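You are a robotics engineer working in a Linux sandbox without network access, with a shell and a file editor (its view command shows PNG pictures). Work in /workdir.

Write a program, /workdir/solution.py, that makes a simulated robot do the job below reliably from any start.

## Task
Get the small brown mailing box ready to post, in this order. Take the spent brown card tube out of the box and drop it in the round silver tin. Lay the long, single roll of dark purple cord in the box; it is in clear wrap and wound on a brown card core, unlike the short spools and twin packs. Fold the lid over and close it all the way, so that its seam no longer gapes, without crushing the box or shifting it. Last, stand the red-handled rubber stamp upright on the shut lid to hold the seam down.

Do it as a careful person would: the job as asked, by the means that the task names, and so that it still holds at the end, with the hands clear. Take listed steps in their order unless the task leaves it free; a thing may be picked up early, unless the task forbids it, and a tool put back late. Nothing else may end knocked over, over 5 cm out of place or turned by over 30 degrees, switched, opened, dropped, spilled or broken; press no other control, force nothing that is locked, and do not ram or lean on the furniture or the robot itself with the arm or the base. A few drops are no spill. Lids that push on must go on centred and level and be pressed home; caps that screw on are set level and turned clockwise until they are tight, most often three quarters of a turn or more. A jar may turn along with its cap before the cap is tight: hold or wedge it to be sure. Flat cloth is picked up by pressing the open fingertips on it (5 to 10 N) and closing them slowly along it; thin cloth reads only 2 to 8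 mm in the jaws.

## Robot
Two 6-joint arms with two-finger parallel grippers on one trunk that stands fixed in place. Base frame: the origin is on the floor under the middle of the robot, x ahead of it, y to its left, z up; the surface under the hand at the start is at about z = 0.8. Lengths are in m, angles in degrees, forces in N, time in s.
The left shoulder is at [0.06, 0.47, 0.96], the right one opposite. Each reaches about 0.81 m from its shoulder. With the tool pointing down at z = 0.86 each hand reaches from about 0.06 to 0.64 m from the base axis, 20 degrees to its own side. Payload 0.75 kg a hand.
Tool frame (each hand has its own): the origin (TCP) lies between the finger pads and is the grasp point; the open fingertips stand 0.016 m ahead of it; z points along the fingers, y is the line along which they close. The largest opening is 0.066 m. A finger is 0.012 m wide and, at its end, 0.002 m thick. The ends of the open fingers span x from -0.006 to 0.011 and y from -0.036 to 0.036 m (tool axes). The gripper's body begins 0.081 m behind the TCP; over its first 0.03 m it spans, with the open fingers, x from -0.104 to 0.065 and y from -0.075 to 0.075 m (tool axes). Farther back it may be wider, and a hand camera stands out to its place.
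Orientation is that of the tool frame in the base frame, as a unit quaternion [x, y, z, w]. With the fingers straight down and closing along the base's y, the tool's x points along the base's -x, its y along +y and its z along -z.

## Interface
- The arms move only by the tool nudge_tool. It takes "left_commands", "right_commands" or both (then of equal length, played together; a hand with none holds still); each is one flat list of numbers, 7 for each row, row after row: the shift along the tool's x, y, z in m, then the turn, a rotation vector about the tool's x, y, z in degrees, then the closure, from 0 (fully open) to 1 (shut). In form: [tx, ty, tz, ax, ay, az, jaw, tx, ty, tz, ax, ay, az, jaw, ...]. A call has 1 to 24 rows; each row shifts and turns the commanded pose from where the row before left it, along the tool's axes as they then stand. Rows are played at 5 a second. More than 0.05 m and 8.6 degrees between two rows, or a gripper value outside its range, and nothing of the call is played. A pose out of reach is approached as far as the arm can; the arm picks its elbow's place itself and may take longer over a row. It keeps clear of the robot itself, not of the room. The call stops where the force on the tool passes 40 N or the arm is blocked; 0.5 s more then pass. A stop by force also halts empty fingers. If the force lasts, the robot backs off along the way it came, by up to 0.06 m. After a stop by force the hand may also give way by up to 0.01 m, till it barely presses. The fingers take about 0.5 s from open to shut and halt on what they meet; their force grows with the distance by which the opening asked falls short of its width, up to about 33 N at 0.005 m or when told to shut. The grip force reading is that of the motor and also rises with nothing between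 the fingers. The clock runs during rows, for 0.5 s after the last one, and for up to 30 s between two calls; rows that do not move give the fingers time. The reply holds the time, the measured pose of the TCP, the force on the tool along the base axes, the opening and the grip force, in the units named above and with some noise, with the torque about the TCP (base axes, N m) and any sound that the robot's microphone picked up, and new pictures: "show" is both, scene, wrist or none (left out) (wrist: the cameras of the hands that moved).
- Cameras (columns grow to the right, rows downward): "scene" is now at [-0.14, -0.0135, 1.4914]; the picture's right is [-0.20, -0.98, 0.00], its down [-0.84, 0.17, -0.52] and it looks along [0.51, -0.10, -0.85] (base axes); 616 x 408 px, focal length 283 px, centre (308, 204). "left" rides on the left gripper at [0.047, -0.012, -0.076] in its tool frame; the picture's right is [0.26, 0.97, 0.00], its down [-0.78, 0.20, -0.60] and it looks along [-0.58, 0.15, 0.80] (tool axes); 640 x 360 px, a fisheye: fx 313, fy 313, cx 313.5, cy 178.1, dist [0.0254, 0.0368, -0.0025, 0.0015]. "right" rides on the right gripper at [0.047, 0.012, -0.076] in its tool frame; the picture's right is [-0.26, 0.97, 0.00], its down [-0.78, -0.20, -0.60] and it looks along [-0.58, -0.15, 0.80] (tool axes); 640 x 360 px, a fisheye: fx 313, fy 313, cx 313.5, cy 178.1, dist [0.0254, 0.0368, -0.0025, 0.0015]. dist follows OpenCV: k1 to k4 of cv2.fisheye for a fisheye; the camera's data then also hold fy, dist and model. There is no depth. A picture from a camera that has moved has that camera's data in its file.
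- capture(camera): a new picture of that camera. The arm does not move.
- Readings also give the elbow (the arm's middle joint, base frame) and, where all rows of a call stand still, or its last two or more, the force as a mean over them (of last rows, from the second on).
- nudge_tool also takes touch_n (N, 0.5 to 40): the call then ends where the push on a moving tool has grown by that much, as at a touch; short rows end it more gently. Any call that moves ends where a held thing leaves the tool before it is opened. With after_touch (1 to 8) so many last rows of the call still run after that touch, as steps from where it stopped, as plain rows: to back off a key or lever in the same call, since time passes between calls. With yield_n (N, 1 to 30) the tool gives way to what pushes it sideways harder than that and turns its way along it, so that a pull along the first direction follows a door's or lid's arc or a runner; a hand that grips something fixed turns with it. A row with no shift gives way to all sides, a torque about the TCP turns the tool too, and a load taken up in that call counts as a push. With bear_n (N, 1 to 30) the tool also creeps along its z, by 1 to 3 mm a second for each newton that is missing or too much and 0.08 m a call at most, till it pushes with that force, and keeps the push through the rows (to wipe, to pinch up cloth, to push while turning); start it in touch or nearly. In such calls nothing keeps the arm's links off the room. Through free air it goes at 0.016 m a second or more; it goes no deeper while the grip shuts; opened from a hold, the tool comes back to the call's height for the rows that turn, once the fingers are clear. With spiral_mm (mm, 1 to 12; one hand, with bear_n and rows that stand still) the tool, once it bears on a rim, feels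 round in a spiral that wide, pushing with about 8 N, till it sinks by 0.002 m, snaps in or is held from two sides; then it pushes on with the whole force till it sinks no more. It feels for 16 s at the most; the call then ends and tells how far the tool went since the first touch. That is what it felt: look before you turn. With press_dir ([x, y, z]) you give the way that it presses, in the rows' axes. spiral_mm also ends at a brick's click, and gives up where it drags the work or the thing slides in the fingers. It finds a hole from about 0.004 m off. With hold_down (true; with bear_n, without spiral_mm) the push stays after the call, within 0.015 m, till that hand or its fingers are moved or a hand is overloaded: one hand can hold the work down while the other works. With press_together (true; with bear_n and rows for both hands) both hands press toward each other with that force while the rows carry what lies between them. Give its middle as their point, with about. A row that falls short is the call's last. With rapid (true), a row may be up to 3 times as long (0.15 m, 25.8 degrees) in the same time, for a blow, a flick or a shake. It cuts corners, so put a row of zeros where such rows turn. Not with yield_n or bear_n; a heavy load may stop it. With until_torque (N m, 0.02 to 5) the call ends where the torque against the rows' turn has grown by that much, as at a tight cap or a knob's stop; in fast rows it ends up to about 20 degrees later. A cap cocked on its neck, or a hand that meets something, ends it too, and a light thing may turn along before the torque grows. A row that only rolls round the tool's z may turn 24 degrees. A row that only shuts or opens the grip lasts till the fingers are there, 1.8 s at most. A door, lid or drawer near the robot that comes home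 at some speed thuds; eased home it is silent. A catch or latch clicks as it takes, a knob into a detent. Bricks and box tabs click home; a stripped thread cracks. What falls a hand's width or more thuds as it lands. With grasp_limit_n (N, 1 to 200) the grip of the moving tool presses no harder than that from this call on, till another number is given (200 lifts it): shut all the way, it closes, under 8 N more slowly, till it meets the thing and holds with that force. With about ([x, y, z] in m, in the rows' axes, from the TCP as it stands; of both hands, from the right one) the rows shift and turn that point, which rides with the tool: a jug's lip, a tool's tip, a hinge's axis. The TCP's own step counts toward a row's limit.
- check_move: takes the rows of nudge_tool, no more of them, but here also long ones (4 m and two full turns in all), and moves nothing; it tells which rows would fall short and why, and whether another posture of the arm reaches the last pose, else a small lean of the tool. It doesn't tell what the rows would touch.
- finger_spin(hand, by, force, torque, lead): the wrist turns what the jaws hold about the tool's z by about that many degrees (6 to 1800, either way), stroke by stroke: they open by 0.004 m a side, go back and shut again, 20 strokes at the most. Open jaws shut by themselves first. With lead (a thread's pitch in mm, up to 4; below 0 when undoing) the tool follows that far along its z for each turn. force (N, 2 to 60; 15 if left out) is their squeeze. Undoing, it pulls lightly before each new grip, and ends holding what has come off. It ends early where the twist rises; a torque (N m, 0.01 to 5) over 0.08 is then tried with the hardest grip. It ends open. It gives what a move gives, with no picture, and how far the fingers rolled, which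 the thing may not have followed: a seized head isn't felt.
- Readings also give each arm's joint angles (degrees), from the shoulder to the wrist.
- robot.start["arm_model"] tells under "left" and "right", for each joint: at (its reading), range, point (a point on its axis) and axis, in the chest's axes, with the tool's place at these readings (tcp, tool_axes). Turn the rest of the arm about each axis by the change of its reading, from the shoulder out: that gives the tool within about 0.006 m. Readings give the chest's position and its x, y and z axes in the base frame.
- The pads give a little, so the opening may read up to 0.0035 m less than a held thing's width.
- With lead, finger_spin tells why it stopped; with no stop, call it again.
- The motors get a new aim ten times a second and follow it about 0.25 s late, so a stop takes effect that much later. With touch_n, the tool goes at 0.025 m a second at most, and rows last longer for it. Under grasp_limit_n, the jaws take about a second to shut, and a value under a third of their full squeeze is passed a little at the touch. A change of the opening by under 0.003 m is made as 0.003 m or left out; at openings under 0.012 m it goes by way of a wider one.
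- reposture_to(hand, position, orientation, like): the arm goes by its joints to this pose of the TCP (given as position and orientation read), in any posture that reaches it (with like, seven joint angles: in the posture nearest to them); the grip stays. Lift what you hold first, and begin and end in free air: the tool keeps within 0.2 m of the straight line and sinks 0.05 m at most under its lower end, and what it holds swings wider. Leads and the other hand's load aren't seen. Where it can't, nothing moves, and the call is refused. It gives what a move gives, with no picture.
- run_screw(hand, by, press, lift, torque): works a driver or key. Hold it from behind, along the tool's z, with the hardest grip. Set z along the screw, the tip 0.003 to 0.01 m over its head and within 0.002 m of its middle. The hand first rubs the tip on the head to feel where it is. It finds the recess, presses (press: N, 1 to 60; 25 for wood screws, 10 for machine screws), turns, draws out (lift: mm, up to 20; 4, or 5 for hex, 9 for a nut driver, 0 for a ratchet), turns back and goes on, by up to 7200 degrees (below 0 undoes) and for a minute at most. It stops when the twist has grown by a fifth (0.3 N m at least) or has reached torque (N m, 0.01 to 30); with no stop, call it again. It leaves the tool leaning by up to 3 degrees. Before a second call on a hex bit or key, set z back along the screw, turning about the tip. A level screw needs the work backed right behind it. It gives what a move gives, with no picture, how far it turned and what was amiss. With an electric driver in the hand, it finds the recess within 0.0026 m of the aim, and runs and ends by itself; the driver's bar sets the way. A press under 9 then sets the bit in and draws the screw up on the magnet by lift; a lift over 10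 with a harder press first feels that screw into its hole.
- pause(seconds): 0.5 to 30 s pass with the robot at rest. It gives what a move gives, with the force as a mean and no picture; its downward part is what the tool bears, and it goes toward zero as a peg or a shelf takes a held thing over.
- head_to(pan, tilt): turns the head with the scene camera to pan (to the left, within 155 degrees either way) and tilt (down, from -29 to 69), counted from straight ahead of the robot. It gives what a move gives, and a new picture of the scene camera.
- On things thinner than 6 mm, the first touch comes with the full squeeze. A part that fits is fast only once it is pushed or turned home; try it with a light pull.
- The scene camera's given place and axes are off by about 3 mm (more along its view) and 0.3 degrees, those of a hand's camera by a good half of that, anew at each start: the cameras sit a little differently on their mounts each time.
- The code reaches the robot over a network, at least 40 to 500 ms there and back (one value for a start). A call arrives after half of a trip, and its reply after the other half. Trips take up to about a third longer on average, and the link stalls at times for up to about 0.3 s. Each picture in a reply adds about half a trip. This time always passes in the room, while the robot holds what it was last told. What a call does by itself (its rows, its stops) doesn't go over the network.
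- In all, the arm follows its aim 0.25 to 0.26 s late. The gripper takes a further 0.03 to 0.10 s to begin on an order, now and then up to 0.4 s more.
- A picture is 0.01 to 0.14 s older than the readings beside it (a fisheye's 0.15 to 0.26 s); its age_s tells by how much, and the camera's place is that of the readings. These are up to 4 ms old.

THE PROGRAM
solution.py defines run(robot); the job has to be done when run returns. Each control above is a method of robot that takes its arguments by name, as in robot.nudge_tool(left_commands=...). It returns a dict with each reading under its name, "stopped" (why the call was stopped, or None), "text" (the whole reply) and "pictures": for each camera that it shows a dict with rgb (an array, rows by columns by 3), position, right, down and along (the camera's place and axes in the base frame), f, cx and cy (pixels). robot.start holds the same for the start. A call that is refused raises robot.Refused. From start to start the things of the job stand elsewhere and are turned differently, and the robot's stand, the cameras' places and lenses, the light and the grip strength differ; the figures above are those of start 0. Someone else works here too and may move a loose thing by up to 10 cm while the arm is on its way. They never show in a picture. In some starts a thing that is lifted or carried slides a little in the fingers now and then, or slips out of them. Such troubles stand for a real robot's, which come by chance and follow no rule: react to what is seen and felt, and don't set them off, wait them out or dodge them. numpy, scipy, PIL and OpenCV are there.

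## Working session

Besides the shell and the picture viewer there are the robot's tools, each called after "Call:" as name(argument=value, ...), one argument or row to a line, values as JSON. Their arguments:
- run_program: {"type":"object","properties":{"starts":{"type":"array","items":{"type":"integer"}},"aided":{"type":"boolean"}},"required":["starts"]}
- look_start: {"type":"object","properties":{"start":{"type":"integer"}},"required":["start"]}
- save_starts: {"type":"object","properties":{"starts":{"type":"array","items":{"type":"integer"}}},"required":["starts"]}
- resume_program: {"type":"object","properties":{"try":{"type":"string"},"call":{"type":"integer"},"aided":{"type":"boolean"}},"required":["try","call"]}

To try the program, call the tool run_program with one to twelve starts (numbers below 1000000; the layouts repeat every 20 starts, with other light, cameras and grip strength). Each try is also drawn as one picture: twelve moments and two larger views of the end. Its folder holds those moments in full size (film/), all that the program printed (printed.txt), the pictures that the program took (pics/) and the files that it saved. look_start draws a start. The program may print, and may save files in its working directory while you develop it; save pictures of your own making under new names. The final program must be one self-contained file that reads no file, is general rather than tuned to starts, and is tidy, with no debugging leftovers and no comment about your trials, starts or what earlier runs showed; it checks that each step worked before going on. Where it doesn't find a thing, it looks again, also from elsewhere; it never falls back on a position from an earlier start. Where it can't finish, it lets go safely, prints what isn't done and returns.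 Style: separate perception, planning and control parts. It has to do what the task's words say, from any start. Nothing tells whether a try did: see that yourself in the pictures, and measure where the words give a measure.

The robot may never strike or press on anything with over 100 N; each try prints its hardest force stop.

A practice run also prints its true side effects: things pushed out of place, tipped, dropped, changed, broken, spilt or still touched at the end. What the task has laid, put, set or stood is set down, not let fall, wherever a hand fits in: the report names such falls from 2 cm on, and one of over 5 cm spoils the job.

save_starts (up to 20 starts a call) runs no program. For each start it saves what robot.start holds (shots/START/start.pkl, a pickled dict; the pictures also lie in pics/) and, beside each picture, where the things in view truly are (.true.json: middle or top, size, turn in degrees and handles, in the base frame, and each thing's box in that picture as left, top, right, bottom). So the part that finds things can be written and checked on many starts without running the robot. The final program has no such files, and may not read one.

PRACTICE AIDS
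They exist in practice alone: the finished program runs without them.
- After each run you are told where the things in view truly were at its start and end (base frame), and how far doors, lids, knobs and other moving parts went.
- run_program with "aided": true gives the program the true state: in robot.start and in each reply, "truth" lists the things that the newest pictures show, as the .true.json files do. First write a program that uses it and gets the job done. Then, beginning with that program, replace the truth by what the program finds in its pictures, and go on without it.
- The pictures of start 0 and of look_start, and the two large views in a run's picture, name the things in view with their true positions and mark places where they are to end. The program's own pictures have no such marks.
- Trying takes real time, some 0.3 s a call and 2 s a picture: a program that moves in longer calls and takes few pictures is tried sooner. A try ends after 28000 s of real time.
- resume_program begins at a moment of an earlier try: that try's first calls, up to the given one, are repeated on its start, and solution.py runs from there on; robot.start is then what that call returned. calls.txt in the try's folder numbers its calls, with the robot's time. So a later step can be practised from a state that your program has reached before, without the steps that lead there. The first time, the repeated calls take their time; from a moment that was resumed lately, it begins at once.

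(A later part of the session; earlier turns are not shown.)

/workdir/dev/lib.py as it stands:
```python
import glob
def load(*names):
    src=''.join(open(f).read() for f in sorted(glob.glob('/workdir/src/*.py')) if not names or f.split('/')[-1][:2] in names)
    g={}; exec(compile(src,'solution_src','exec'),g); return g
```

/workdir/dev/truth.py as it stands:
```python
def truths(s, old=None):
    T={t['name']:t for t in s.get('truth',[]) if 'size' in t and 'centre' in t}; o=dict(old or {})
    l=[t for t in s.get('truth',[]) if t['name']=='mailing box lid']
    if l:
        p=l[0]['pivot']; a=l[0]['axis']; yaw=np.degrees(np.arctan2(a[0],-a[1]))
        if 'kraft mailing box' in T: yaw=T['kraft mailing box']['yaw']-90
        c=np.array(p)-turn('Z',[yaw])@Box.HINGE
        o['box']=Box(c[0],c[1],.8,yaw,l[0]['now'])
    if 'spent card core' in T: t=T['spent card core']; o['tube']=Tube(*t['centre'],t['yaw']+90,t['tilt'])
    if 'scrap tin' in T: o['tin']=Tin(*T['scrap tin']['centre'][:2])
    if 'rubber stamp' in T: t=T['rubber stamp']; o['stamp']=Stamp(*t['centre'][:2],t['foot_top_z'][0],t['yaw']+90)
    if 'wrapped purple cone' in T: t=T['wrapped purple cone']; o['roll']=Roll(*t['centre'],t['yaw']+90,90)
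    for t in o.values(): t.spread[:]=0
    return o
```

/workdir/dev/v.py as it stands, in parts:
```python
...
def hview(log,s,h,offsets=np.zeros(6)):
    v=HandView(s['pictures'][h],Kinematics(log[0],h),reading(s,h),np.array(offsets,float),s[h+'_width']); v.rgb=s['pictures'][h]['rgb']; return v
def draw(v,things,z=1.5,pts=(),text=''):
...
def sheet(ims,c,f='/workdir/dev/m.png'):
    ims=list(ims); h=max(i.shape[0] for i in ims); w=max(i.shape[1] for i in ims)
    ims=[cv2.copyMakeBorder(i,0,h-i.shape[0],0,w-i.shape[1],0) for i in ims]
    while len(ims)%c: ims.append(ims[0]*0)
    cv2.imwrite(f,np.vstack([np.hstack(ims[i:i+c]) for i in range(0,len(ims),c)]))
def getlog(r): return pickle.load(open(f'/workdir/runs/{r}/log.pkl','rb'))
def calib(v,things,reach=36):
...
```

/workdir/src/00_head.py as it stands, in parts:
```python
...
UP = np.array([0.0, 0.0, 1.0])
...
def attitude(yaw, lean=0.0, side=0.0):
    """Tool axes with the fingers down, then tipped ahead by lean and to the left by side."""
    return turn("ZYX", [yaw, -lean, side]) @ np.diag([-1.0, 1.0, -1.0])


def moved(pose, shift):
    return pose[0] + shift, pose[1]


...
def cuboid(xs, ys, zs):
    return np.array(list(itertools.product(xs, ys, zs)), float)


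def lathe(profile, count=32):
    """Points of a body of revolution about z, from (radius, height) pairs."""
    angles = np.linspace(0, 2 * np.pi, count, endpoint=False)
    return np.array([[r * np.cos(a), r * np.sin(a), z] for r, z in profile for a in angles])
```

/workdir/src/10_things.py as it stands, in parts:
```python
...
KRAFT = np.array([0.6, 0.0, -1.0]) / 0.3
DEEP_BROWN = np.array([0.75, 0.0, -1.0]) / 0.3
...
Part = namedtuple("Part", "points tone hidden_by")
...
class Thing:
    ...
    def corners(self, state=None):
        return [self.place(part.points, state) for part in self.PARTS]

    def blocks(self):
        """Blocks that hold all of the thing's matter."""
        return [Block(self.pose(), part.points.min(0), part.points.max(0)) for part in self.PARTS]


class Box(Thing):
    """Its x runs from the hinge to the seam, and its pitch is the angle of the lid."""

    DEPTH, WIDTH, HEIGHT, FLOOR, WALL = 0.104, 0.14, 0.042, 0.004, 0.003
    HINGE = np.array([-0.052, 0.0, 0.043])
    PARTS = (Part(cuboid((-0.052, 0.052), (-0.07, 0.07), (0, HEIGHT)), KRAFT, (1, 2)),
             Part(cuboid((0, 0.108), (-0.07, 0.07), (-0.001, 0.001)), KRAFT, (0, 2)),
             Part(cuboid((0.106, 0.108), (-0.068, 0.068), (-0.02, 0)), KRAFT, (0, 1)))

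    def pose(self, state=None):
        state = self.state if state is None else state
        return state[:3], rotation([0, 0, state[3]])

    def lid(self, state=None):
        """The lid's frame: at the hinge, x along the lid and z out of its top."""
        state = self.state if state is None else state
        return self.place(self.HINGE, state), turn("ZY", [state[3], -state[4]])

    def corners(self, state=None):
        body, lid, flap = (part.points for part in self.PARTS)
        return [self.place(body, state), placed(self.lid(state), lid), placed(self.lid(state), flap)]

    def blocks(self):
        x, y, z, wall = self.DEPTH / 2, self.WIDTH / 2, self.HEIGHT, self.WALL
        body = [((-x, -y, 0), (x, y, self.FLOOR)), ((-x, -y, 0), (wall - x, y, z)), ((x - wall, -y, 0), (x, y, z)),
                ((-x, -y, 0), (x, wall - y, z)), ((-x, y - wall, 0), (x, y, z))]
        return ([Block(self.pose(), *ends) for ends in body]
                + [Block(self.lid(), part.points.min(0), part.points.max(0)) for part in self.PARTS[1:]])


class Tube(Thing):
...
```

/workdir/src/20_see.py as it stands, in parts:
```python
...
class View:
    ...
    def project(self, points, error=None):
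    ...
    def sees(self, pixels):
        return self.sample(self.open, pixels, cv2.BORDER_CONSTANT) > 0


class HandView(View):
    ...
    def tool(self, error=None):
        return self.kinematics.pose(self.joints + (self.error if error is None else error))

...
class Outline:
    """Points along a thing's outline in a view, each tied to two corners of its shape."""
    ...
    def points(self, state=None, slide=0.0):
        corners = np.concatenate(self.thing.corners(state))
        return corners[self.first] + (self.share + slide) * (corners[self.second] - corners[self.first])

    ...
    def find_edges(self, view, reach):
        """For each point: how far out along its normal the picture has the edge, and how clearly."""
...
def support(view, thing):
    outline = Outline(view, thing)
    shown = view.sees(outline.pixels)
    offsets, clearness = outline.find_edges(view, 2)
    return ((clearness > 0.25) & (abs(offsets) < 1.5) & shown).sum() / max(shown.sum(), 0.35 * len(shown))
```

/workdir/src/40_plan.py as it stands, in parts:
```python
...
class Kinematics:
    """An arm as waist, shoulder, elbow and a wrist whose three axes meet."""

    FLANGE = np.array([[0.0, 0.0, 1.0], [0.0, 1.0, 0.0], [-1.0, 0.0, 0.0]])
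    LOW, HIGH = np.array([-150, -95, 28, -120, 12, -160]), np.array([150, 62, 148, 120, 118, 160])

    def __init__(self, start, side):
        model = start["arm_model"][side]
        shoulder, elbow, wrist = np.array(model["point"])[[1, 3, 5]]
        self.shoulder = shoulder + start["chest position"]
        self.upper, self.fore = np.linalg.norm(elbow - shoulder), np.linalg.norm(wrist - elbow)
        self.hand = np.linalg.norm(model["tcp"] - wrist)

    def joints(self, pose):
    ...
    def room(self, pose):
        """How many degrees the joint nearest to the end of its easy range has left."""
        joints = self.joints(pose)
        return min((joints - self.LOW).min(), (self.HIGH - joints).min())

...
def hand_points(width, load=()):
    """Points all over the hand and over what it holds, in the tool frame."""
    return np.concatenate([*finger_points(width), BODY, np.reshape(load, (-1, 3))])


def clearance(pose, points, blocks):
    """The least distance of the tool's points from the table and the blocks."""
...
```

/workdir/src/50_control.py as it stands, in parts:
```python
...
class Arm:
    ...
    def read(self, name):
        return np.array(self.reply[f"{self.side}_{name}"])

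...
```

View /workdir/dev/m.png

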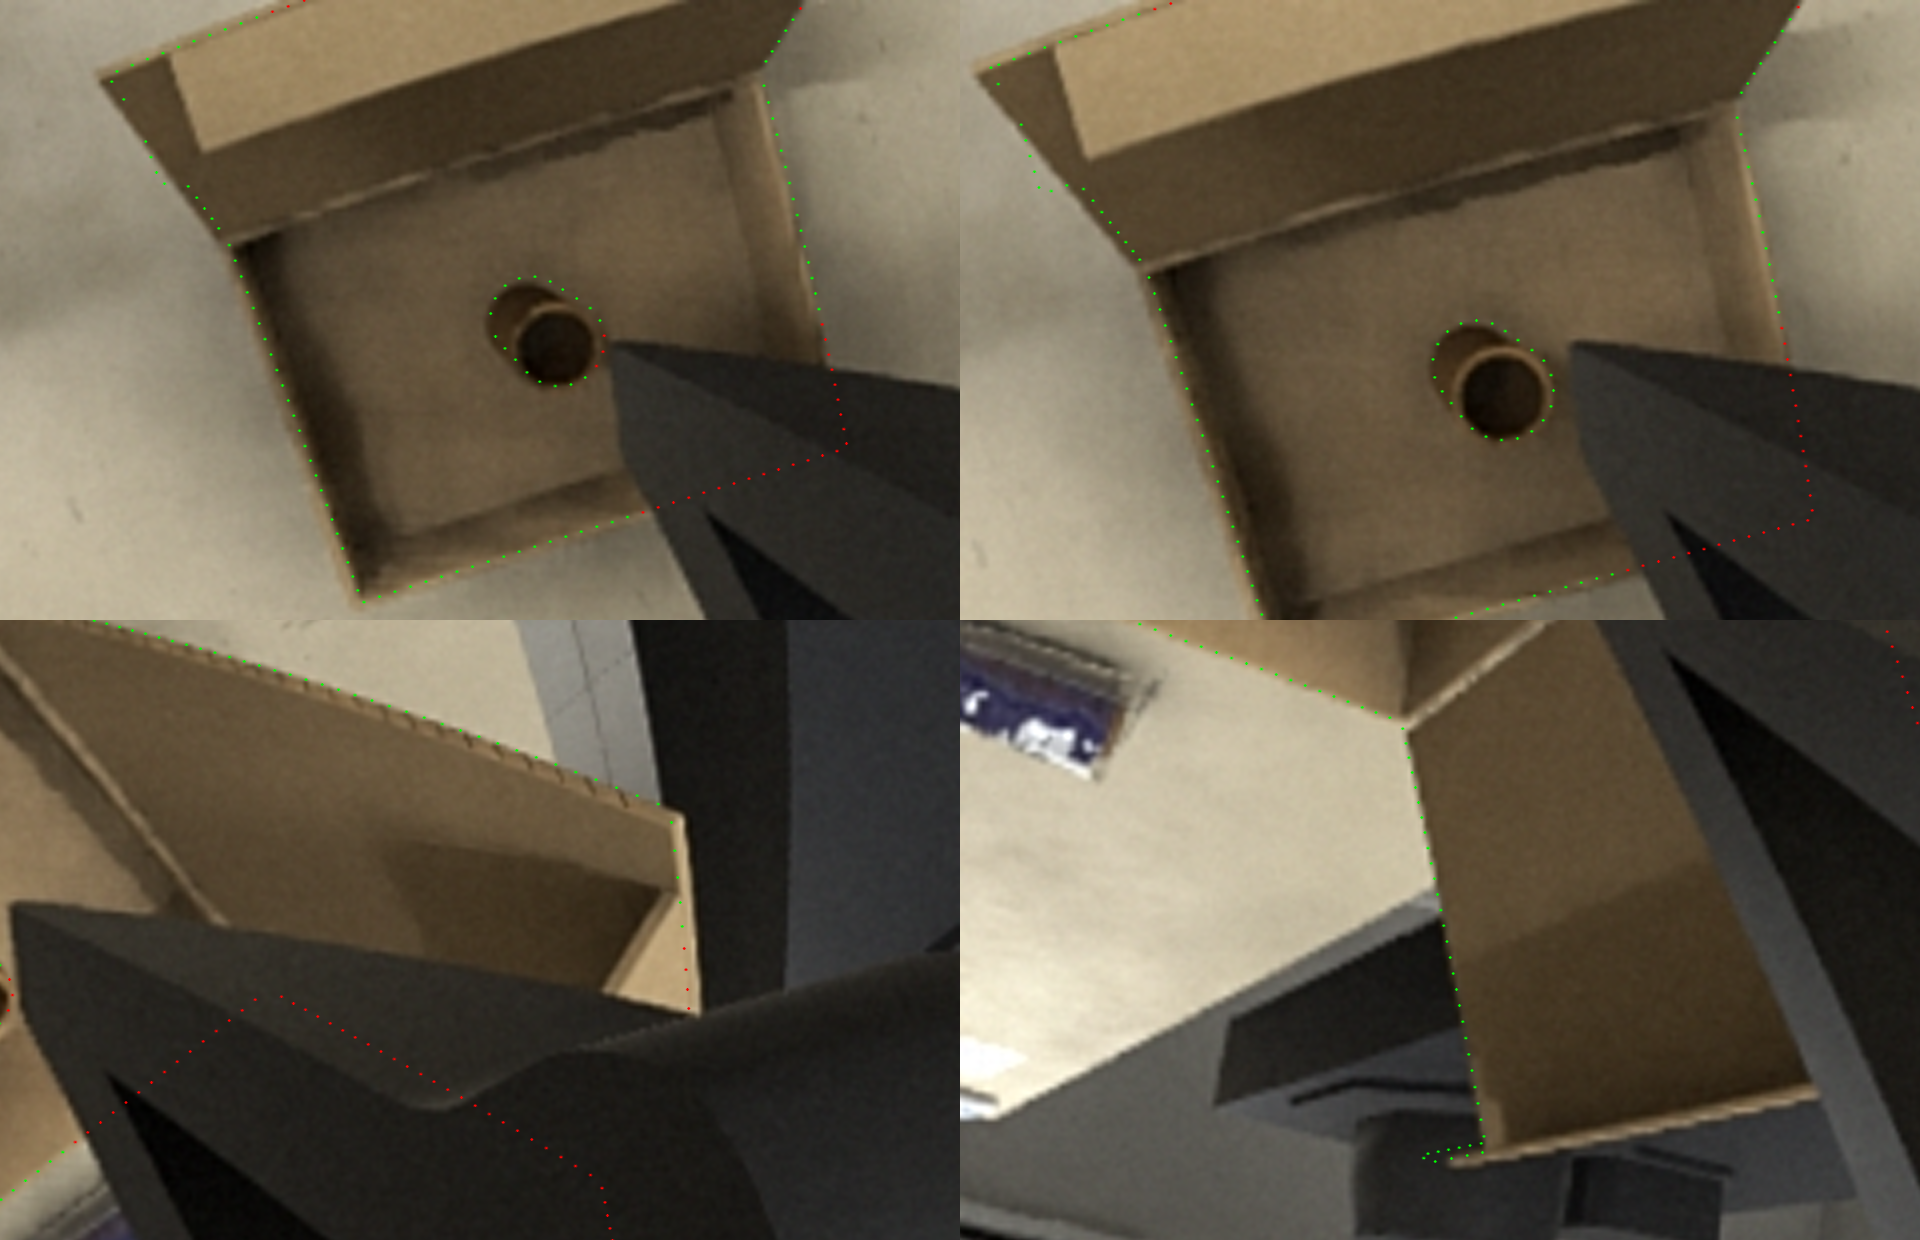

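```bash
cd /workdir && cat > dev/shape.py <<'E'
from v import *
def fit_shape(items, build, p0, sp, rounds=(5,3,2,2), verbose=True):
    """items: (view, things, prior error, spread). build(p) sets the classes' PARTS."""
    p=np.array(p0,float); sp=np.array(sp,float); n=len(p)
    for reach in rounds:
        build(p); M=[]
        for v,things,_,_ in items:
            m=[]
            for t in things:
                o=Outline(v,t); off,c=o.find_edges(v,reach); m.append((o,o.pixels+off[:,None]*o.normals,c*(c>.15)))
            M.append(m)
        for it in range(2):
            H=np.eye(n); g=(p-p0)/sp; parts=[]; tot=0; cnt=0
            res=lambda v,m,e: np.concatenate([((v.project(o.points(),e)-t)*o.normals).sum(1) for o,t,w in m])
            build(p); R0=[res(v,m,v.error) for (v,*_),m in zip(items,M)]
            JE=[np.array([(res(v,m,v.error+d)-r)/.01 for d in np.diag(s)*.01]).T for (v,_,_,s),m,r in zip(items,M,R0)]
            JP=[[] for _ in items]
            for k in range(n):
                build(p+np.eye(n)[k]*sp*.01)
                for j,((v,*_),m,r) in enumerate(zip(items,M,R0)): JP[j].append((res(v,m,v.error)-r)/.01)
            for (v,_,e0,s),m,r,A,B in zip(items,M,R0,JE,JP):
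                B=np.array(B).T; w=np.concatenate([x[2] for x in m])**2/(1+(r/(reach/4))**2)
                Hee=A.T@(w[:,None]*A)+np.eye(6); Hep=A.T@(w[:,None]*B); ge=A.T@(w*r)+(v.error-e0)/s
                H+=B.T@(w[:,None]*B)-Hep.T@np.linalg.solve(Hee,Hep); g+=B.T@(w*r)-Hep.T@np.linalg.solve(Hee,ge); parts.append((Hee,Hep,ge)); tot+=(w*r*r).sum(); cnt+=w.sum()
            d=-np.linalg.solve(H,g); p+=d*sp
            for (v,_,_,s),(Hee,Hep,ge) in zip(items,parts): v.error=v.error-s*np.linalg.solve(Hee,ge+Hep@d)
        if verbose: print(reach,'rms %.2f'%np.sqrt(tot/cnt),(p*1e3).round(1))
    print('sd',(np.sqrt(np.diag(np.linalg.inv(H)))*sp*1e3).round(2))
    build(p); return p
E
python3 - <<'E'
import sys; sys.path.insert(0,'dev')
from shape import *
def build(p):
    L,w,t0,t1,fw,fl,ft,bx,by,bz,tr,tl=p
    Box.PARTS=(Part(cuboid((-bx,bx),(-by,by),(0,bz)),KRAFT,(1,2)),Part(cuboid((0,L),(-w,w),(t0,t1)),KRAFT,(0,2)),Part(cuboid((L-ft,L),(-fw,fw),(-fl,0)),KRAFT,(0,1)))
    Tube.PARTS=(Part(lathe([(tr,-.021),(tr,tl)]),DEEP_BROWN,()),)
p0=[.109,.07,-.0015,.0015,.059,.019,.003,.052,.07,.042,.0115,.021]; build(p0)
items=[]
for r in ('006_start0','006_start2','006_start5','006_start1','003_start0'):
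    log=getlog(r); T=truths(log[0])
    for h in('right','left'):
        for s in log:
            if h in s['pictures']:
                v=hview(log,s,h); px=v.project(np.concatenate(T['box'].corners()))
                if v.sees(px).sum()<7: continue
                q=calib(v,[T['box'],T['tube']])
                if q[0]>.7 and q[1]>.5: items.append((v,[T['box'],T['tube']],np.zeros(6),np.array([1.5,1.5,2,2,2,4.]))); v.tag=(r,h)
print(len(items))
p=fit_shape(items,build,p0,[.003]*7+[.0005,.0003,.0005,.001,.001])
for v,th,*_ in items: print(v.tag,v.joints.round(0),v.error.round(1),((v.tool()[0]-v.tool(np.zeros(6))[0])*1e3).round(1),np.round([support(v,t) for t in th],2))
E
```

```text
76
5 rms 0.47 [105.8  69.8  -1.2   0.6  58.5  19.8   1.3  51.4  69.4  41.   11.2  19.3]
3 rms 0.37 [104.1  69.6  -0.9   0.   58.1  20.    0.9  50.9  69.   40.2  11.2  18.6]
2 rms 0.30 [104.3  69.7  -0.7   0.3  58.4  19.9   0.8  51.   69.3  40.1  11.3  18.6]
2 rms 0.30 [104.3  69.5  -0.7   0.4  58.4  19.8   0.7  51.   69.3  40.   11.3  18.6]
sd [0.23 0.19 0.13 0.12 0.91 0.35 0.26 0.08 0.12 0.08 0.03 0.08]
('006_start0', 'right') [ 50. -72.  69.   0.  93.  50.] [ 0.1  0.4 -0.3  0.4 -1.9  5.1] [ 4.   7.6 -0.7] [1.   0.91]
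('006_start0', 'right') [ 39. -59.  71.  17.  66. -56.] [ 1.3 -1.4  2.  -1.2 -3.   6.9] [-3.9  4.6  1.7] [0.89 0.93]
('006_start0', 'right') [ 38. -57.  80.  30.  52. -68.] [ 0.8 -1.2  1.9 -0.6 -3.1  6. ] [-2.   1.5  0.5] [0.78 0.95]
('006_start0', 'right') [ 31. -59.  92.  57.  47. -96.] [ 0.9 -1.2  1.9 -0.5 -3.2  5.9] [-2.2 -1.4 -2.2] [0.87 0.98]
('006_start0', 'right') [ 33. -52.  68.  31.  72. -92.] [ 0.6 -1.1  1.8 -0.5 -2.7  5.8] [-1.1  2.  -0.6] [0.88 0.96]
('006_start0', 'right') [ 39. -63.  83.  20.  57. -31.] [ 0.7 -0.9  1.6 -0.  -2.8  5.2] [-1.7  3.8  0.4] [0.99 0.96]
('006_start0', 'right') [ 37. -53.  57.  20.  78. -28.] [ 0.5 -0.5  1.1  0.  -2.2  5.4] [ 0.2  4.6 -0.3] [0.78 0.93]
('006_start0', 'right') [  34.  -52.   66.   32.   66. -113.] [ 0.5 -0.8  1.4 -0.3 -2.3  5.5] [-0.2  1.9 -0.4] [0.95 0.94]
('006_start0', 'right') [ 38. -57.  80.  30.  52. -68.] [ 0.8 -1.2  2.  -0.5 -3.1  5.8] [-2.2  1.8  0.1] [0.8  0.93]
('006_start0', 'right') [  52. -106.  134.   -1.   27.    1.] [ 1.  -1.1  0.5 -0.4 -1.7  5.5] [-2.1  4.5  5.7] [0.9 0.7]
('006_start0', 'left') [-39. -59.  71. -17.  66.  56.] [-0.6  0.5 -0.1  1.1  0.5 -4.3] [-2.9 -0.3 -5.2] [0.91 0.91]
('006_start0', 'left') [-38. -57.  80. -30.  52.  68.] [-0.4  1.1 -0.9  0.6  1.1 -3.2] [-2.3 -2.1 -6. ] [0.88 0.93]
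('006_start0', 'left') [-31. -59.  92. -56.  47.  96.] [-0.8  1.2 -1.2  0.9  1.2 -3.6] [-4.3 -5.9 -4.9] [0.93 0.93]
('006_start0', 'left') [-39. -63.  83. -20.  57.  32.] [-0.5  1.1 -1.   0.9  1.2 -3.7] [-1.5 -1.6 -4.8] [0.92 0.96]
('006_start0', 'left') [-34. -52.  67. -32.  65. 113.] [-0.5  1.2 -1.2  1.   1.5 -3.6] [-3.  -2.  -5.9] [0.9  0.92]
('006_start0', 'left') [-37. -57.  80. -30.  53.  68.] [-0.4  1.2 -0.9  0.5  1.1 -3.1] [-2.5 -2.3 -6.4] [0.9  0.93]
('006_start0', 'left') [-24. -74.  96. -23.  52.  57.] [-0.8  1.3 -0.5  0.6  0.5 -3.3] [-1.9 -4.3 -7. ] [0.83 1.  ]
('006_start2', 'right') [ 39. -59.  72.  17.  66. -56.] [ 0.5  0.3 -0.1 -0.8 -0.   1. ] [-1.3  1.2 -3. ] [0.93 0.93]
('006_start2', 'right') [ 38. -57.  80.  30.  52. -68.] [ 0.5  0.5 -0.5 -1.   0.3  1.3] [-1.3  2.1 -2.3] [0.86 0.93]
('006_start2', 'right') [ 31. -59.  92.  57.  47. -96.] [ 0.8  0.4 -0.7 -1.4  0.1  1.9] [-2.6  4.2 -1.8] [0.76 0.96]
('006_start2', 'right') [ 33. -52.  68.  32.  72. -92.] [ 0.4  0.3 -0.2 -0.6  0.3  1. ] [-2.   0.9 -2.3] [0.89 0.96]
('006_start2', 'right') [ 39. -63.  83.  20.  57. -32.] [ 0.   1.  -0.8  0.1  0.5 -0.2] [ 1.3  1.8 -3.9] [0.86 0.94]
('006_start2', 'right') [  34.  -52.   66.   31.   66. -112.] [ 0.3  0.6 -0.5 -0.4  0.6  0.7] [-1.5  1.2 -3.8] [0.94 0.92]
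('006_start2', 'right') [ 38. -57.  81.  30.  51. -68.] [ 0.6  0.6 -0.7 -1.2  0.4  1.7] [-1.6  2.5 -3.3] [0.86 0.95]
('006_start2', 'right') [ 29. -94. 124.  -0.  25.   1.] [ 0.7  1.6 -0.6 -1.2 -0.9  1.6] [ 3.2  5.  -4.7] [0.99 0.76]
('006_start2', 'left') [-61. -60.  52.  -0.  98. -61.] [ 0.7  0.5 -0.6 -1.  -0.5 -1.6] [ 3.8 -2.6 -0.7] [0.84 0.73]
('006_start2', 'left') [-39. -59.  72. -17.  66.  56.] [-0.4 -0.5  0.5 -0.4 -1.1 -3.3] [-1.2 -3.8  2.4] [0.86 0.91]
('006_start2', 'left') [-38. -57.  80. -30.  53.  68.] [-0.1 -0.3  0.4 -0.9 -1.2 -2.6] [ 0.5 -3.   2. ] [0.79 0.93]
('006_start2', 'left') [-31. -59.  92. -57.  47.  96.] [-0.3 -0.3  0.2 -0.7 -1.  -2.8] [ 1.5 -2.2  2.1] [0.9  0.86]
('006_start2', 'left') [-39. -63.  83. -20.  57.  32.] [-0.5 -0.2 -0.4  0.1 -0.5 -3.9] [ 0.1 -4.6  3.9] [0.94 0.91]
('006_start2', 'left') [-34. -53.  66. -31.  65. 112.] [-0.  -0.3  0.7 -1.1 -1.1 -2.3] [-0.4 -2.6  1.5] [0.92 0.94]
('006_start2', 'left') [-38. -57.  80. -30.  52.  68.] [-0.2 -0.1  0.2 -0.8 -1.  -2.6] [ 0.8 -3.5  1.9] [0.83 0.93]
('006_start2', 'left') [-24. -73.  95. -22.  52.  57.] [-0.5 -0.   0.2 -0.7 -1.3 -2.9] [ 0.9 -5.   0.8] [0.83 0.79]
('006_start5', 'right') [ 61. -59.  51.  -0.  98.  61.] [ 1.8  0.3  0.1 -2.8 -2.4 -1. ] [ 0.2  9.9 -2. ] [0.9  0.98]
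('006_start5', 'right') [ 48. -44.  47.  14.  73. -45.] [ 2.2 -0.7  1.1 -3.9 -2.8 -0.6] [-4.3  8.6 -0.2] [0.83 0.93]
('006_start5', 'right') [ 47. -44.  59.  24.  56. -53.] [ 2.  -0.4  0.8 -3.4 -2.9 -1. ] [-5.2  8.5 -1.7] [0.88 0.93]
('006_start5', 'right') [ 41. -49.  76.  51.  43. -81.] [ 2.2 -0.3  0.6 -3.7 -2.9 -0.8] [-7.5  6.7 -4.8] [0.92 0.97]
('006_start5', 'right') [ 42. -39.  45.  29.  75. -78.] [ 2.  -0.6  1.2 -3.3 -2.9 -1.3] [-4.1  7.6 -5.2] [0.97 0.96]
('006_start5', 'right') [ 48. -49.  62.  16.  62. -19.] [ 1.8 -0.4  1.1 -2.8 -3.  -1.5] [-3.2  7.7 -1.7] [0.84 0.94]
('006_start5', 'right') [ 43. -38.  42.  28.  70. -99.] [ 1.7 -0.2  0.7 -2.9 -2.5 -1.7] [-3.   7.9 -4.1] [0.95 0.92]
('006_start5', 'right') [ 47. -44.  59.  24.  56. -54.] [ 2.  -0.3  0.7 -3.4 -2.8 -1.2] [-4.8  8.3 -2.3] [0.87 0.93]
('006_start5', 'left') [-27. -69.  86. -19.  65.  70.] [-0.2 -0.1  0.4  0.4 -0.3 -1.3] [-1.1  0.5 -1.5] [0.84 0.91]
('006_start5', 'left') [-26. -66.  94. -34.  54.  82.] [ 0.2  0.5 -0.1 -0.4  0.1 -0.1] [ 0.8  0.4 -2.8] [0.93 0.91]
('006_start5', 'left') [-17. -66. 103. -57.  54. 108.] [-0.2  0.4 -0.3 -0.  -0.  -0.6] [ 0.5 -1.7 -1.7] [0.91 0.93]
('006_start5', 'left') [-22. -60.  81. -31.  73. 104.] [ 0.1  0.2  0.2 -0.4 -0.2 -0.4] [-0.5 -0.3 -1.9] [0.84 0.94]
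('006_start5', 'left') [-27. -73.  97. -23.  58.  46.] [ 0.4  0.5  0.1 -0.4  0.1 -0.3] [ 0.5  1.5 -3.3] [0.91 0.96]
('006_start5', 'left') [-23. -61.  81. -34.  67. 126.] [-0.1  0.5 -0.3 -0.2  0.3 -0.5] [-0.1 -1.5 -2.2] [0.95 0.94]
('006_start5', 'left') [-26. -66.  94. -34.  54.  82.] [ 0.2  0.5 -0.  -0.4  0.  -0.1] [ 0.4  0.  -3.3] [0.92 0.91]
('006_start5', 'left') [ -9. -79. 102. -26.  57.  74.] [-0.2  0.7 -0.2 -0.2 -0.1 -0.5] [ 0.6 -2.  -3.4] [0.84 1.  ]
('006_start1', 'right') [ 39. -59.  71.  17.  66. -57.] [ 0.5  0.5 -0.6 -0.4 -0.1  1. ] [ 0.   4.  -1.2] [0.92 0.91]
('006_start1', 'right') [ 38. -57.  80.  30.  52. -68.] [ 0.7  0.4 -0.8 -1.1 -0.   1.6] [-0.6  4.4 -0.5] [0.84 0.93]
('006_start1', 'right') [ 31. -59.  92.  56.  46. -96.] [ 0.8  0.2 -0.7 -1.3 -0.3  2.3] [-1.   4.4  0. ] [0.84 0.96]
('006_start1', 'right') [ 33. -52.  68.  31.  72. -92.] [ 0.6  0.2 -0.3 -0.6 -0.1  1.2] [-1.6  3.2 -0.7] [0.86 0.92]
('006_start1', 'right') [ 39. -63.  83.  20.  57. -32.] [ 0.   1.  -1.   0.2  0.2 -0.1] [ 2.5  3.3 -2.2] [0.85 0.94]
('006_start1', 'right') [  34.  -52.   66.   32.   65. -112.] [ 0.5  0.4 -0.4 -0.3 -0.   0.7] [-1.5  3.4 -1.9] [0.95 0.94]
('006_start1', 'right') [ 38. -57.  80.  30.  52. -68.] [ 0.6  0.6 -0.8 -0.8  0.1  1.3] [-0.4  4.3 -1.1] [0.84 0.95]
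('006_start1', 'right') [ 50. -88. 116.  -1.  33.   1.] [-0.1  0.8 -0.6  0.2 -0.3 -0.2] [ 3.1  3.2 -0.9] [0.98 0.95]
('006_start1', 'left') [-39. -59.  72. -17.  66.  56.] [ 0.1 -0.5  0.8 -0.1 -0.6 -0.6] [-0.8  1.4 -0.2] [0.87 0.93]
('006_start1', 'left') [-38. -57.  80. -30.  52.  68.] [ 0.1 -0.3  0.8 -0.4 -0.5 -0. ] [-0.9  1.4 -1. ] [0.91 0.95]
('006_start1', 'left') [-31. -59.  92. -57.  47.  97.] [-0.1 -0.2  0.5 -0.  -0.3 -0.3] [-1.4  0.7 -1.2] [0.98 0.96]
('006_start1', 'left') [-33. -51.  67. -31.  72.  92.] [ 0.3  0.1  0.2 -0.4 -0.  -0.1] [ 0.5  1.  -1.3] [0.88 0.94]
('006_start1', 'left') [-39. -63.  83. -20.  57.  32.] [-0.4 -0.4  0.4  0.8 -0.4 -1.4] [-1.9  0.1  0.6] [0.92 0.91]
('006_start1', 'left') [-34. -52.  66. -31.  65. 112.] [ 0.2  0.1  0.3 -0.6 -0.1  0.2] [ 0.1  0.7 -1.7] [0.92 0.92]
('006_start1', 'left') [-37. -57.  80. -30.  52.  68.] [ 0.1 -0.3  0.7 -0.2 -0.5 -0.2] [-0.9  1.3 -0.8] [0.89 0.95]
('006_start1', 'left') [-24. -73.  96. -23.  52.  57.] [-0.   0.1  0.2 -0.4 -0.4  0.4] [-0.1 -0.9 -1.8] [0.82 0.93]
('003_start0', 'right') [ 50. -72.  69.   0.  93.  50.] [ 0.1  0.4 -0.3  0.4 -1.9  5.1] [ 4.   7.6 -0.7] [1.   0.91]
('003_start0', 'right') [ 50. -32.   7.  13. 125.  56.] [ 0.5 -0.7 -1.8  0.  -2.   7.7] [ 0.7  9.1 12.7] [0.91 0.88]
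('003_start0', 'right') [ 50. -32.   7.  13. 124.  56.] [ 1.5  0.3 -0.9 -1.5 -1.6  7.1] [-3.1 11.  -0.1] [0.96 0.7 ]
('003_start0', 'right') [ 50. -32.   7.  13. 124.  56.] [ 1.6  0.3 -0.9 -1.6 -1.6  7.2] [-3.9 11.3 -0.1] [0.93 0.64]
('003_start0', 'right') [ 50. -31.   9.  13. 121.  55.] [ 1.3 -0.2 -0.9 -1.1 -0.9  7.4] [-4.5  8.4  5.1] [0.95 0.65]
('003_start0', 'right') [ 49. -29.   7.  13. 122.  52.] [ 1.9 -0.9 -1.2 -1.4 -1.3  8.1] [-7.7 11.4 12. ] [0.92 0.83]
('003_start0', 'right') [ 48. -49.  53.  -0.  87. -42.] [ 1.1 -1.1  1.9 -0.6 -2.9  6.5] [-3.9  6.7 -0.1] [0.85 0.93]
('003_start0', 'right') [ 42. -58.  78.  13.  60. -53.] [ 0.7 -0.8  1.3 -0.3 -2.6  5.7] [-1.5  4.5  0.6] [0.89 0.92]
('003_start0', 'right') [ 51. -42.  33.  -9. 108. -40.] [ 1.4  0.3 -0.6 -0.9 -1.1  6.4] [-3.5 10.6 -0.2] [0.96 0.86]
('003_start0', 'left') [-48. -48.  50.   0.  88.  42.] [-0.5  0.5 -0.4  1.2  1.1 -4. ] [-1.3  1.5 -2.3] [0.85 0.9 ]
('003_start0', 'left') [-42. -55.  76. -13.  61.  54.] [-0.7  0.8 -0.9  1.5  1.4 -4.3] [-2.3 -0.3 -3.4] [0.83 0.93]
```

```bash
cd /workdir && python3 - <<'E'
import sys; sys.path.insert(0,'dev')
from shape import *
def build(p):
    L,w,t0,t1,fw,fl,ft,bx,by,bz,tr,tl=p
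    Box.PARTS=(Part(cuboid((-bx,bx),(-by,by),(0,bz)),KRAFT,(1,2)),Part(cuboid((0,L),(-w,w),(t0,t1)),KRAFT,(0,2)),Part(cuboid((L-ft,L),(-fw,fw),(-fl,0)),KRAFT,(0,1)))
    Tube.PARTS=(Part(lathe([(tr,-.021),(tr,tl)]),DEEP_BROWN,()),)
build([.1075,.07,-.001,.001,.059,.02,.002,.052,.07,.042,.0115,.021])
log=getlog('006_start0'); T=truths(log[0]); V=[s for s in log[1:] if 'right' in s['pictures']]; ims=[]
for i in (0,4):
    v=hview(log,V[i],'right'); q=calib(v,[T['box'],T['tube']]); z=5
    im=draw(v,[T['box'],T['tube']],z=z)
    for t in (T['box'],T['tube']):
        o=Outline(v,t,4); off,c=o.find_edges(v,4)
        for p,k in zip(o.pixels+off[:,None]*o.normals,c):
            if k>.15: cv2.circle(im,tuple(np.round((p+.5)*z-.5).astype(int)),1,(255,0,255),-1)
    c=v.project(np.array([.39,0,.82]))*z; x=int(c[0])-480; y=max(0,int(c[1])-520); ims.append(im[y:y+1040,x:x+960]); print(q,v.error.round(1))
print(V[0]['pictures']['right'].keys(), {k:v for k,v in V[0]['pictures']['right'].items() if k!='rgb'})
sheet(ims,2)
E
```

```text
[np.float64(0.9871794871794872), np.float64(0.8913043478260869)] [ 1.  -1.9  1.6 -1.4 -2.1  6.7]
[np.float64(0.9825581395348837), np.float64(0.9565217391304348)] [ 0.4 -1.6  1.7  0.1 -2.2  5. ]
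dict_keys(['position', 'right', 'down', 'along', 'f', 'cx', 'cy', 'fy', 'dist', 'model', 'age_s', 'rgb']) {'position': array([ 0.3989, -0.1883,  1.0241]), 'right': array([-0.9671,  0.2408,  0.0812]), 'down': array([0.2014, 0.5309, 0.8231]), 'along': array([ 0.155 ,  0.8125, -0.5621]), 'f': 313.0, 'cx': 313.5, 'cy': 178.1, 'fy': 313.0, 'dist': array([ 0.0254,  0.0368, -0.0025,  0.0015]), 'model': 'fisheye', 'age_s': 0.238}
```

View /workdir/dev/m.png

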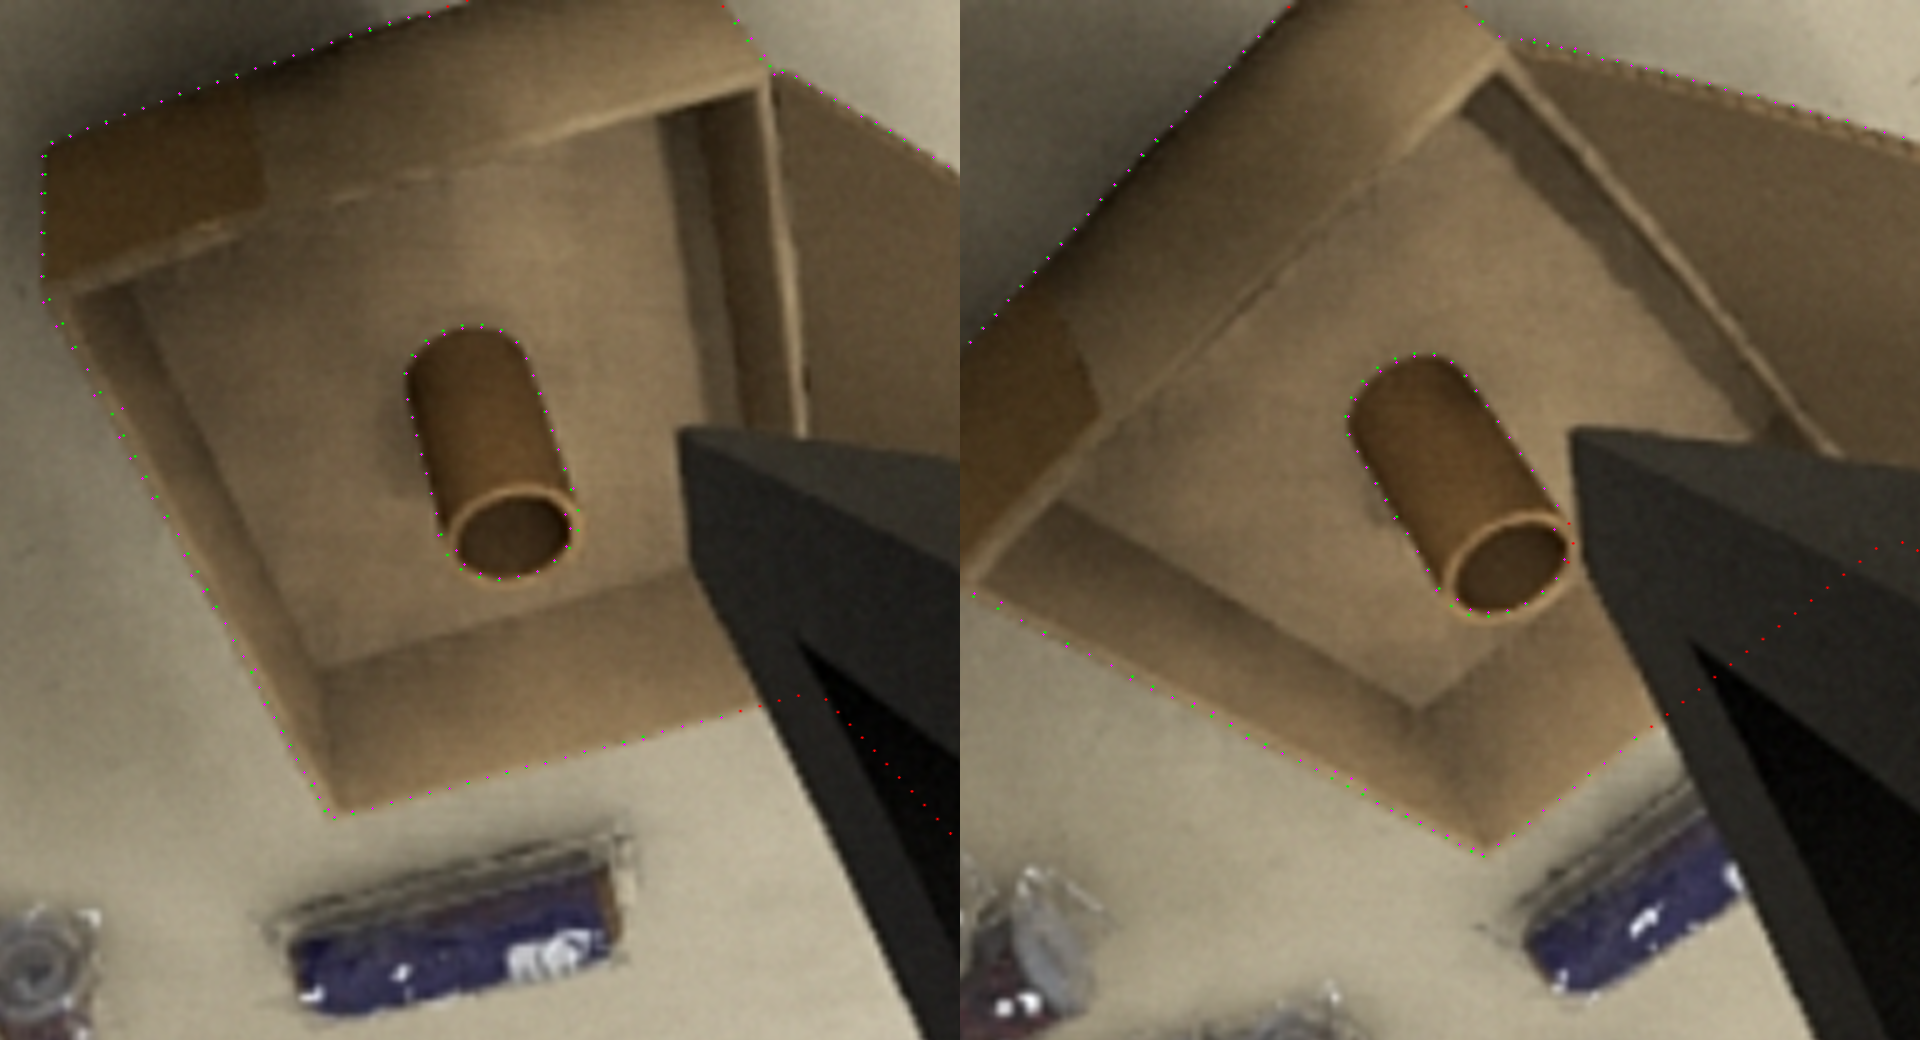

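```bash
cd /workdir && python3 - <<'E'
p='src/10_things.py'; s=open(p).read()
s=s.replace("cuboid((-0.052, 0.052), (-0.07, 0.07), (0, HEIGHT))","cuboid((-0.0515, 0.0515), (-0.07, 0.07), (0, 0.0405))")
s=s.replace("cuboid((0, 0.108), (-0.07, 0.07), (-0.001, 0.001))","cuboid((0, 0.1055), (-0.07, 0.07), (-0.0008, 0.0006))").replace("cuboid((0.106, 0.108), (-0.068, 0.068), (-0.02, 0))","cuboid((0.1045, 0.1055), (-0.059, 0.059), (-0.02, 0))")
open(p,'w').write(s)
p='src/40_plan.py'; s=open(p).read()
s=s.replace("np.array([-150, -95, 28, -120, 12, -160]), np.array([150, 62, 148, 120, 118, 160])","np.array([-150, -150, 26, -120, 12, -160]), np.array([150, -14, 150, 120, 118, 160])")
open(p,'w').write(s)
E
python3 - <<'E'
import sys; sys.path.insert(0,'dev')
from v import *
s=pickle.load(open('shots/0/start.pkl','rb')); K=Kinematics(s,'right')
pts=hand_points(0.036); pts=np.unique((pts/.004).round(),axis=0,return_index=True)[1]; pts=hand_points(0.036)[pts]; print(len(pts))
A=[(y,l,sd) for y in range(-10,171,15) for l in range(-10,60,8) for sd in range(-24,25,8)]
Rs=[attitude(*a) for a in A]
for yb in(0,.1):
    B=Box(.39,yb,.8,0,110); bl=B.blocks()
    for dx in(-.03,-.02,0,.02,.03):
        row=[]
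        for dy in(-.05,-.035,0,.035,.05):
            best=(-9,None)
            for a,R in zip(A,Rs):
                g=(np.array([.39+dx,yb+dy,.839]),R)
                if min(K.room(g),K.room(moved(g,UP*.04)))<0: continue
                c=clearance(g,pts,bl)
                if min(c,.012)-abs(a[2])*1e-4-abs(a[1])*2e-5>best[0]: best=(min(c,.012)-abs(a[2])*1e-4-abs(a[1])*2e-5,a,c)
            row.append('%5.1f %-14s'%(best[2]*1e3,best[1]) if best[1] else 'none')
        print(yb,'%5.2f'%dx,*row)
E
```

```text
763
0 -0.03  -0.4 (140, 14, 0)     1.0 (155, 14, 0)     1.5 (155, 30, 0)     2.4 (20, -10, 24)   -0.7 (95, 14, 0)   
0 -0.02   2.0 (95, 14, 0)      6.7 (110, 22, 8)     9.5 (155, 38, -8)    9.1 (20, -10, 24)    1.4 (95, 14, 0)   
0  0.00   4.1 (95, 6, 8)      11.8 (80, -2, 16)    14.6 (-10, -10, 8)   14.2 (125, 22, 0)     6.2 (95, 22, 8)   
0  0.02   4.4 (95, 6, 0)       8.1 (50, -2, 0)     11.4 (5, 6, 0)       10.6 (35, 6, 16)      4.4 (95, 14, -8)  
0  0.03  -0.6 (80, 14, 0)      9.1 (-10, 14, -8)   12.6 (5, 6, 0)        8.7 (5, 14, 8)       1.8 (-10, -10, 24)
0.1 -0.03  -0.7 (95, 14, 0)     -0.5 (20, 22, 0)     -0.7 (20, 30, 0)     -0.6 (35, 38, 0)     -1.0 (50, 46, 0)   
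0.1 -0.02   2.0 (95, 14, 0)      4.4 (110, 30, 0)     4.4 (125, 46, -8)    1.4 (110, 38, -8)   -0.5 (95, 46, 0)   
0.1  0.00   1.6 (95, 22, 0)      9.4 (95, 30, 8)      9.1 (95, 38, 8)      1.1 (110, 46, -8)   -0.6 (95, 46, 0)   
0.1  0.02   1.8 (80, 22, 0)      4.4 (95, 22, -8)     9.1 (5, 14, 24)      2.4 (110, 38, -16)  -0.6 (80, 46, 0)   
0.1  0.03  -0.5 (35, 22, 0)      1.3 (35, 22, 0)      7.3 (5, 22, 24)      1.8 (20, 30, 24)    -1.2 (65, 46, 0)   
```

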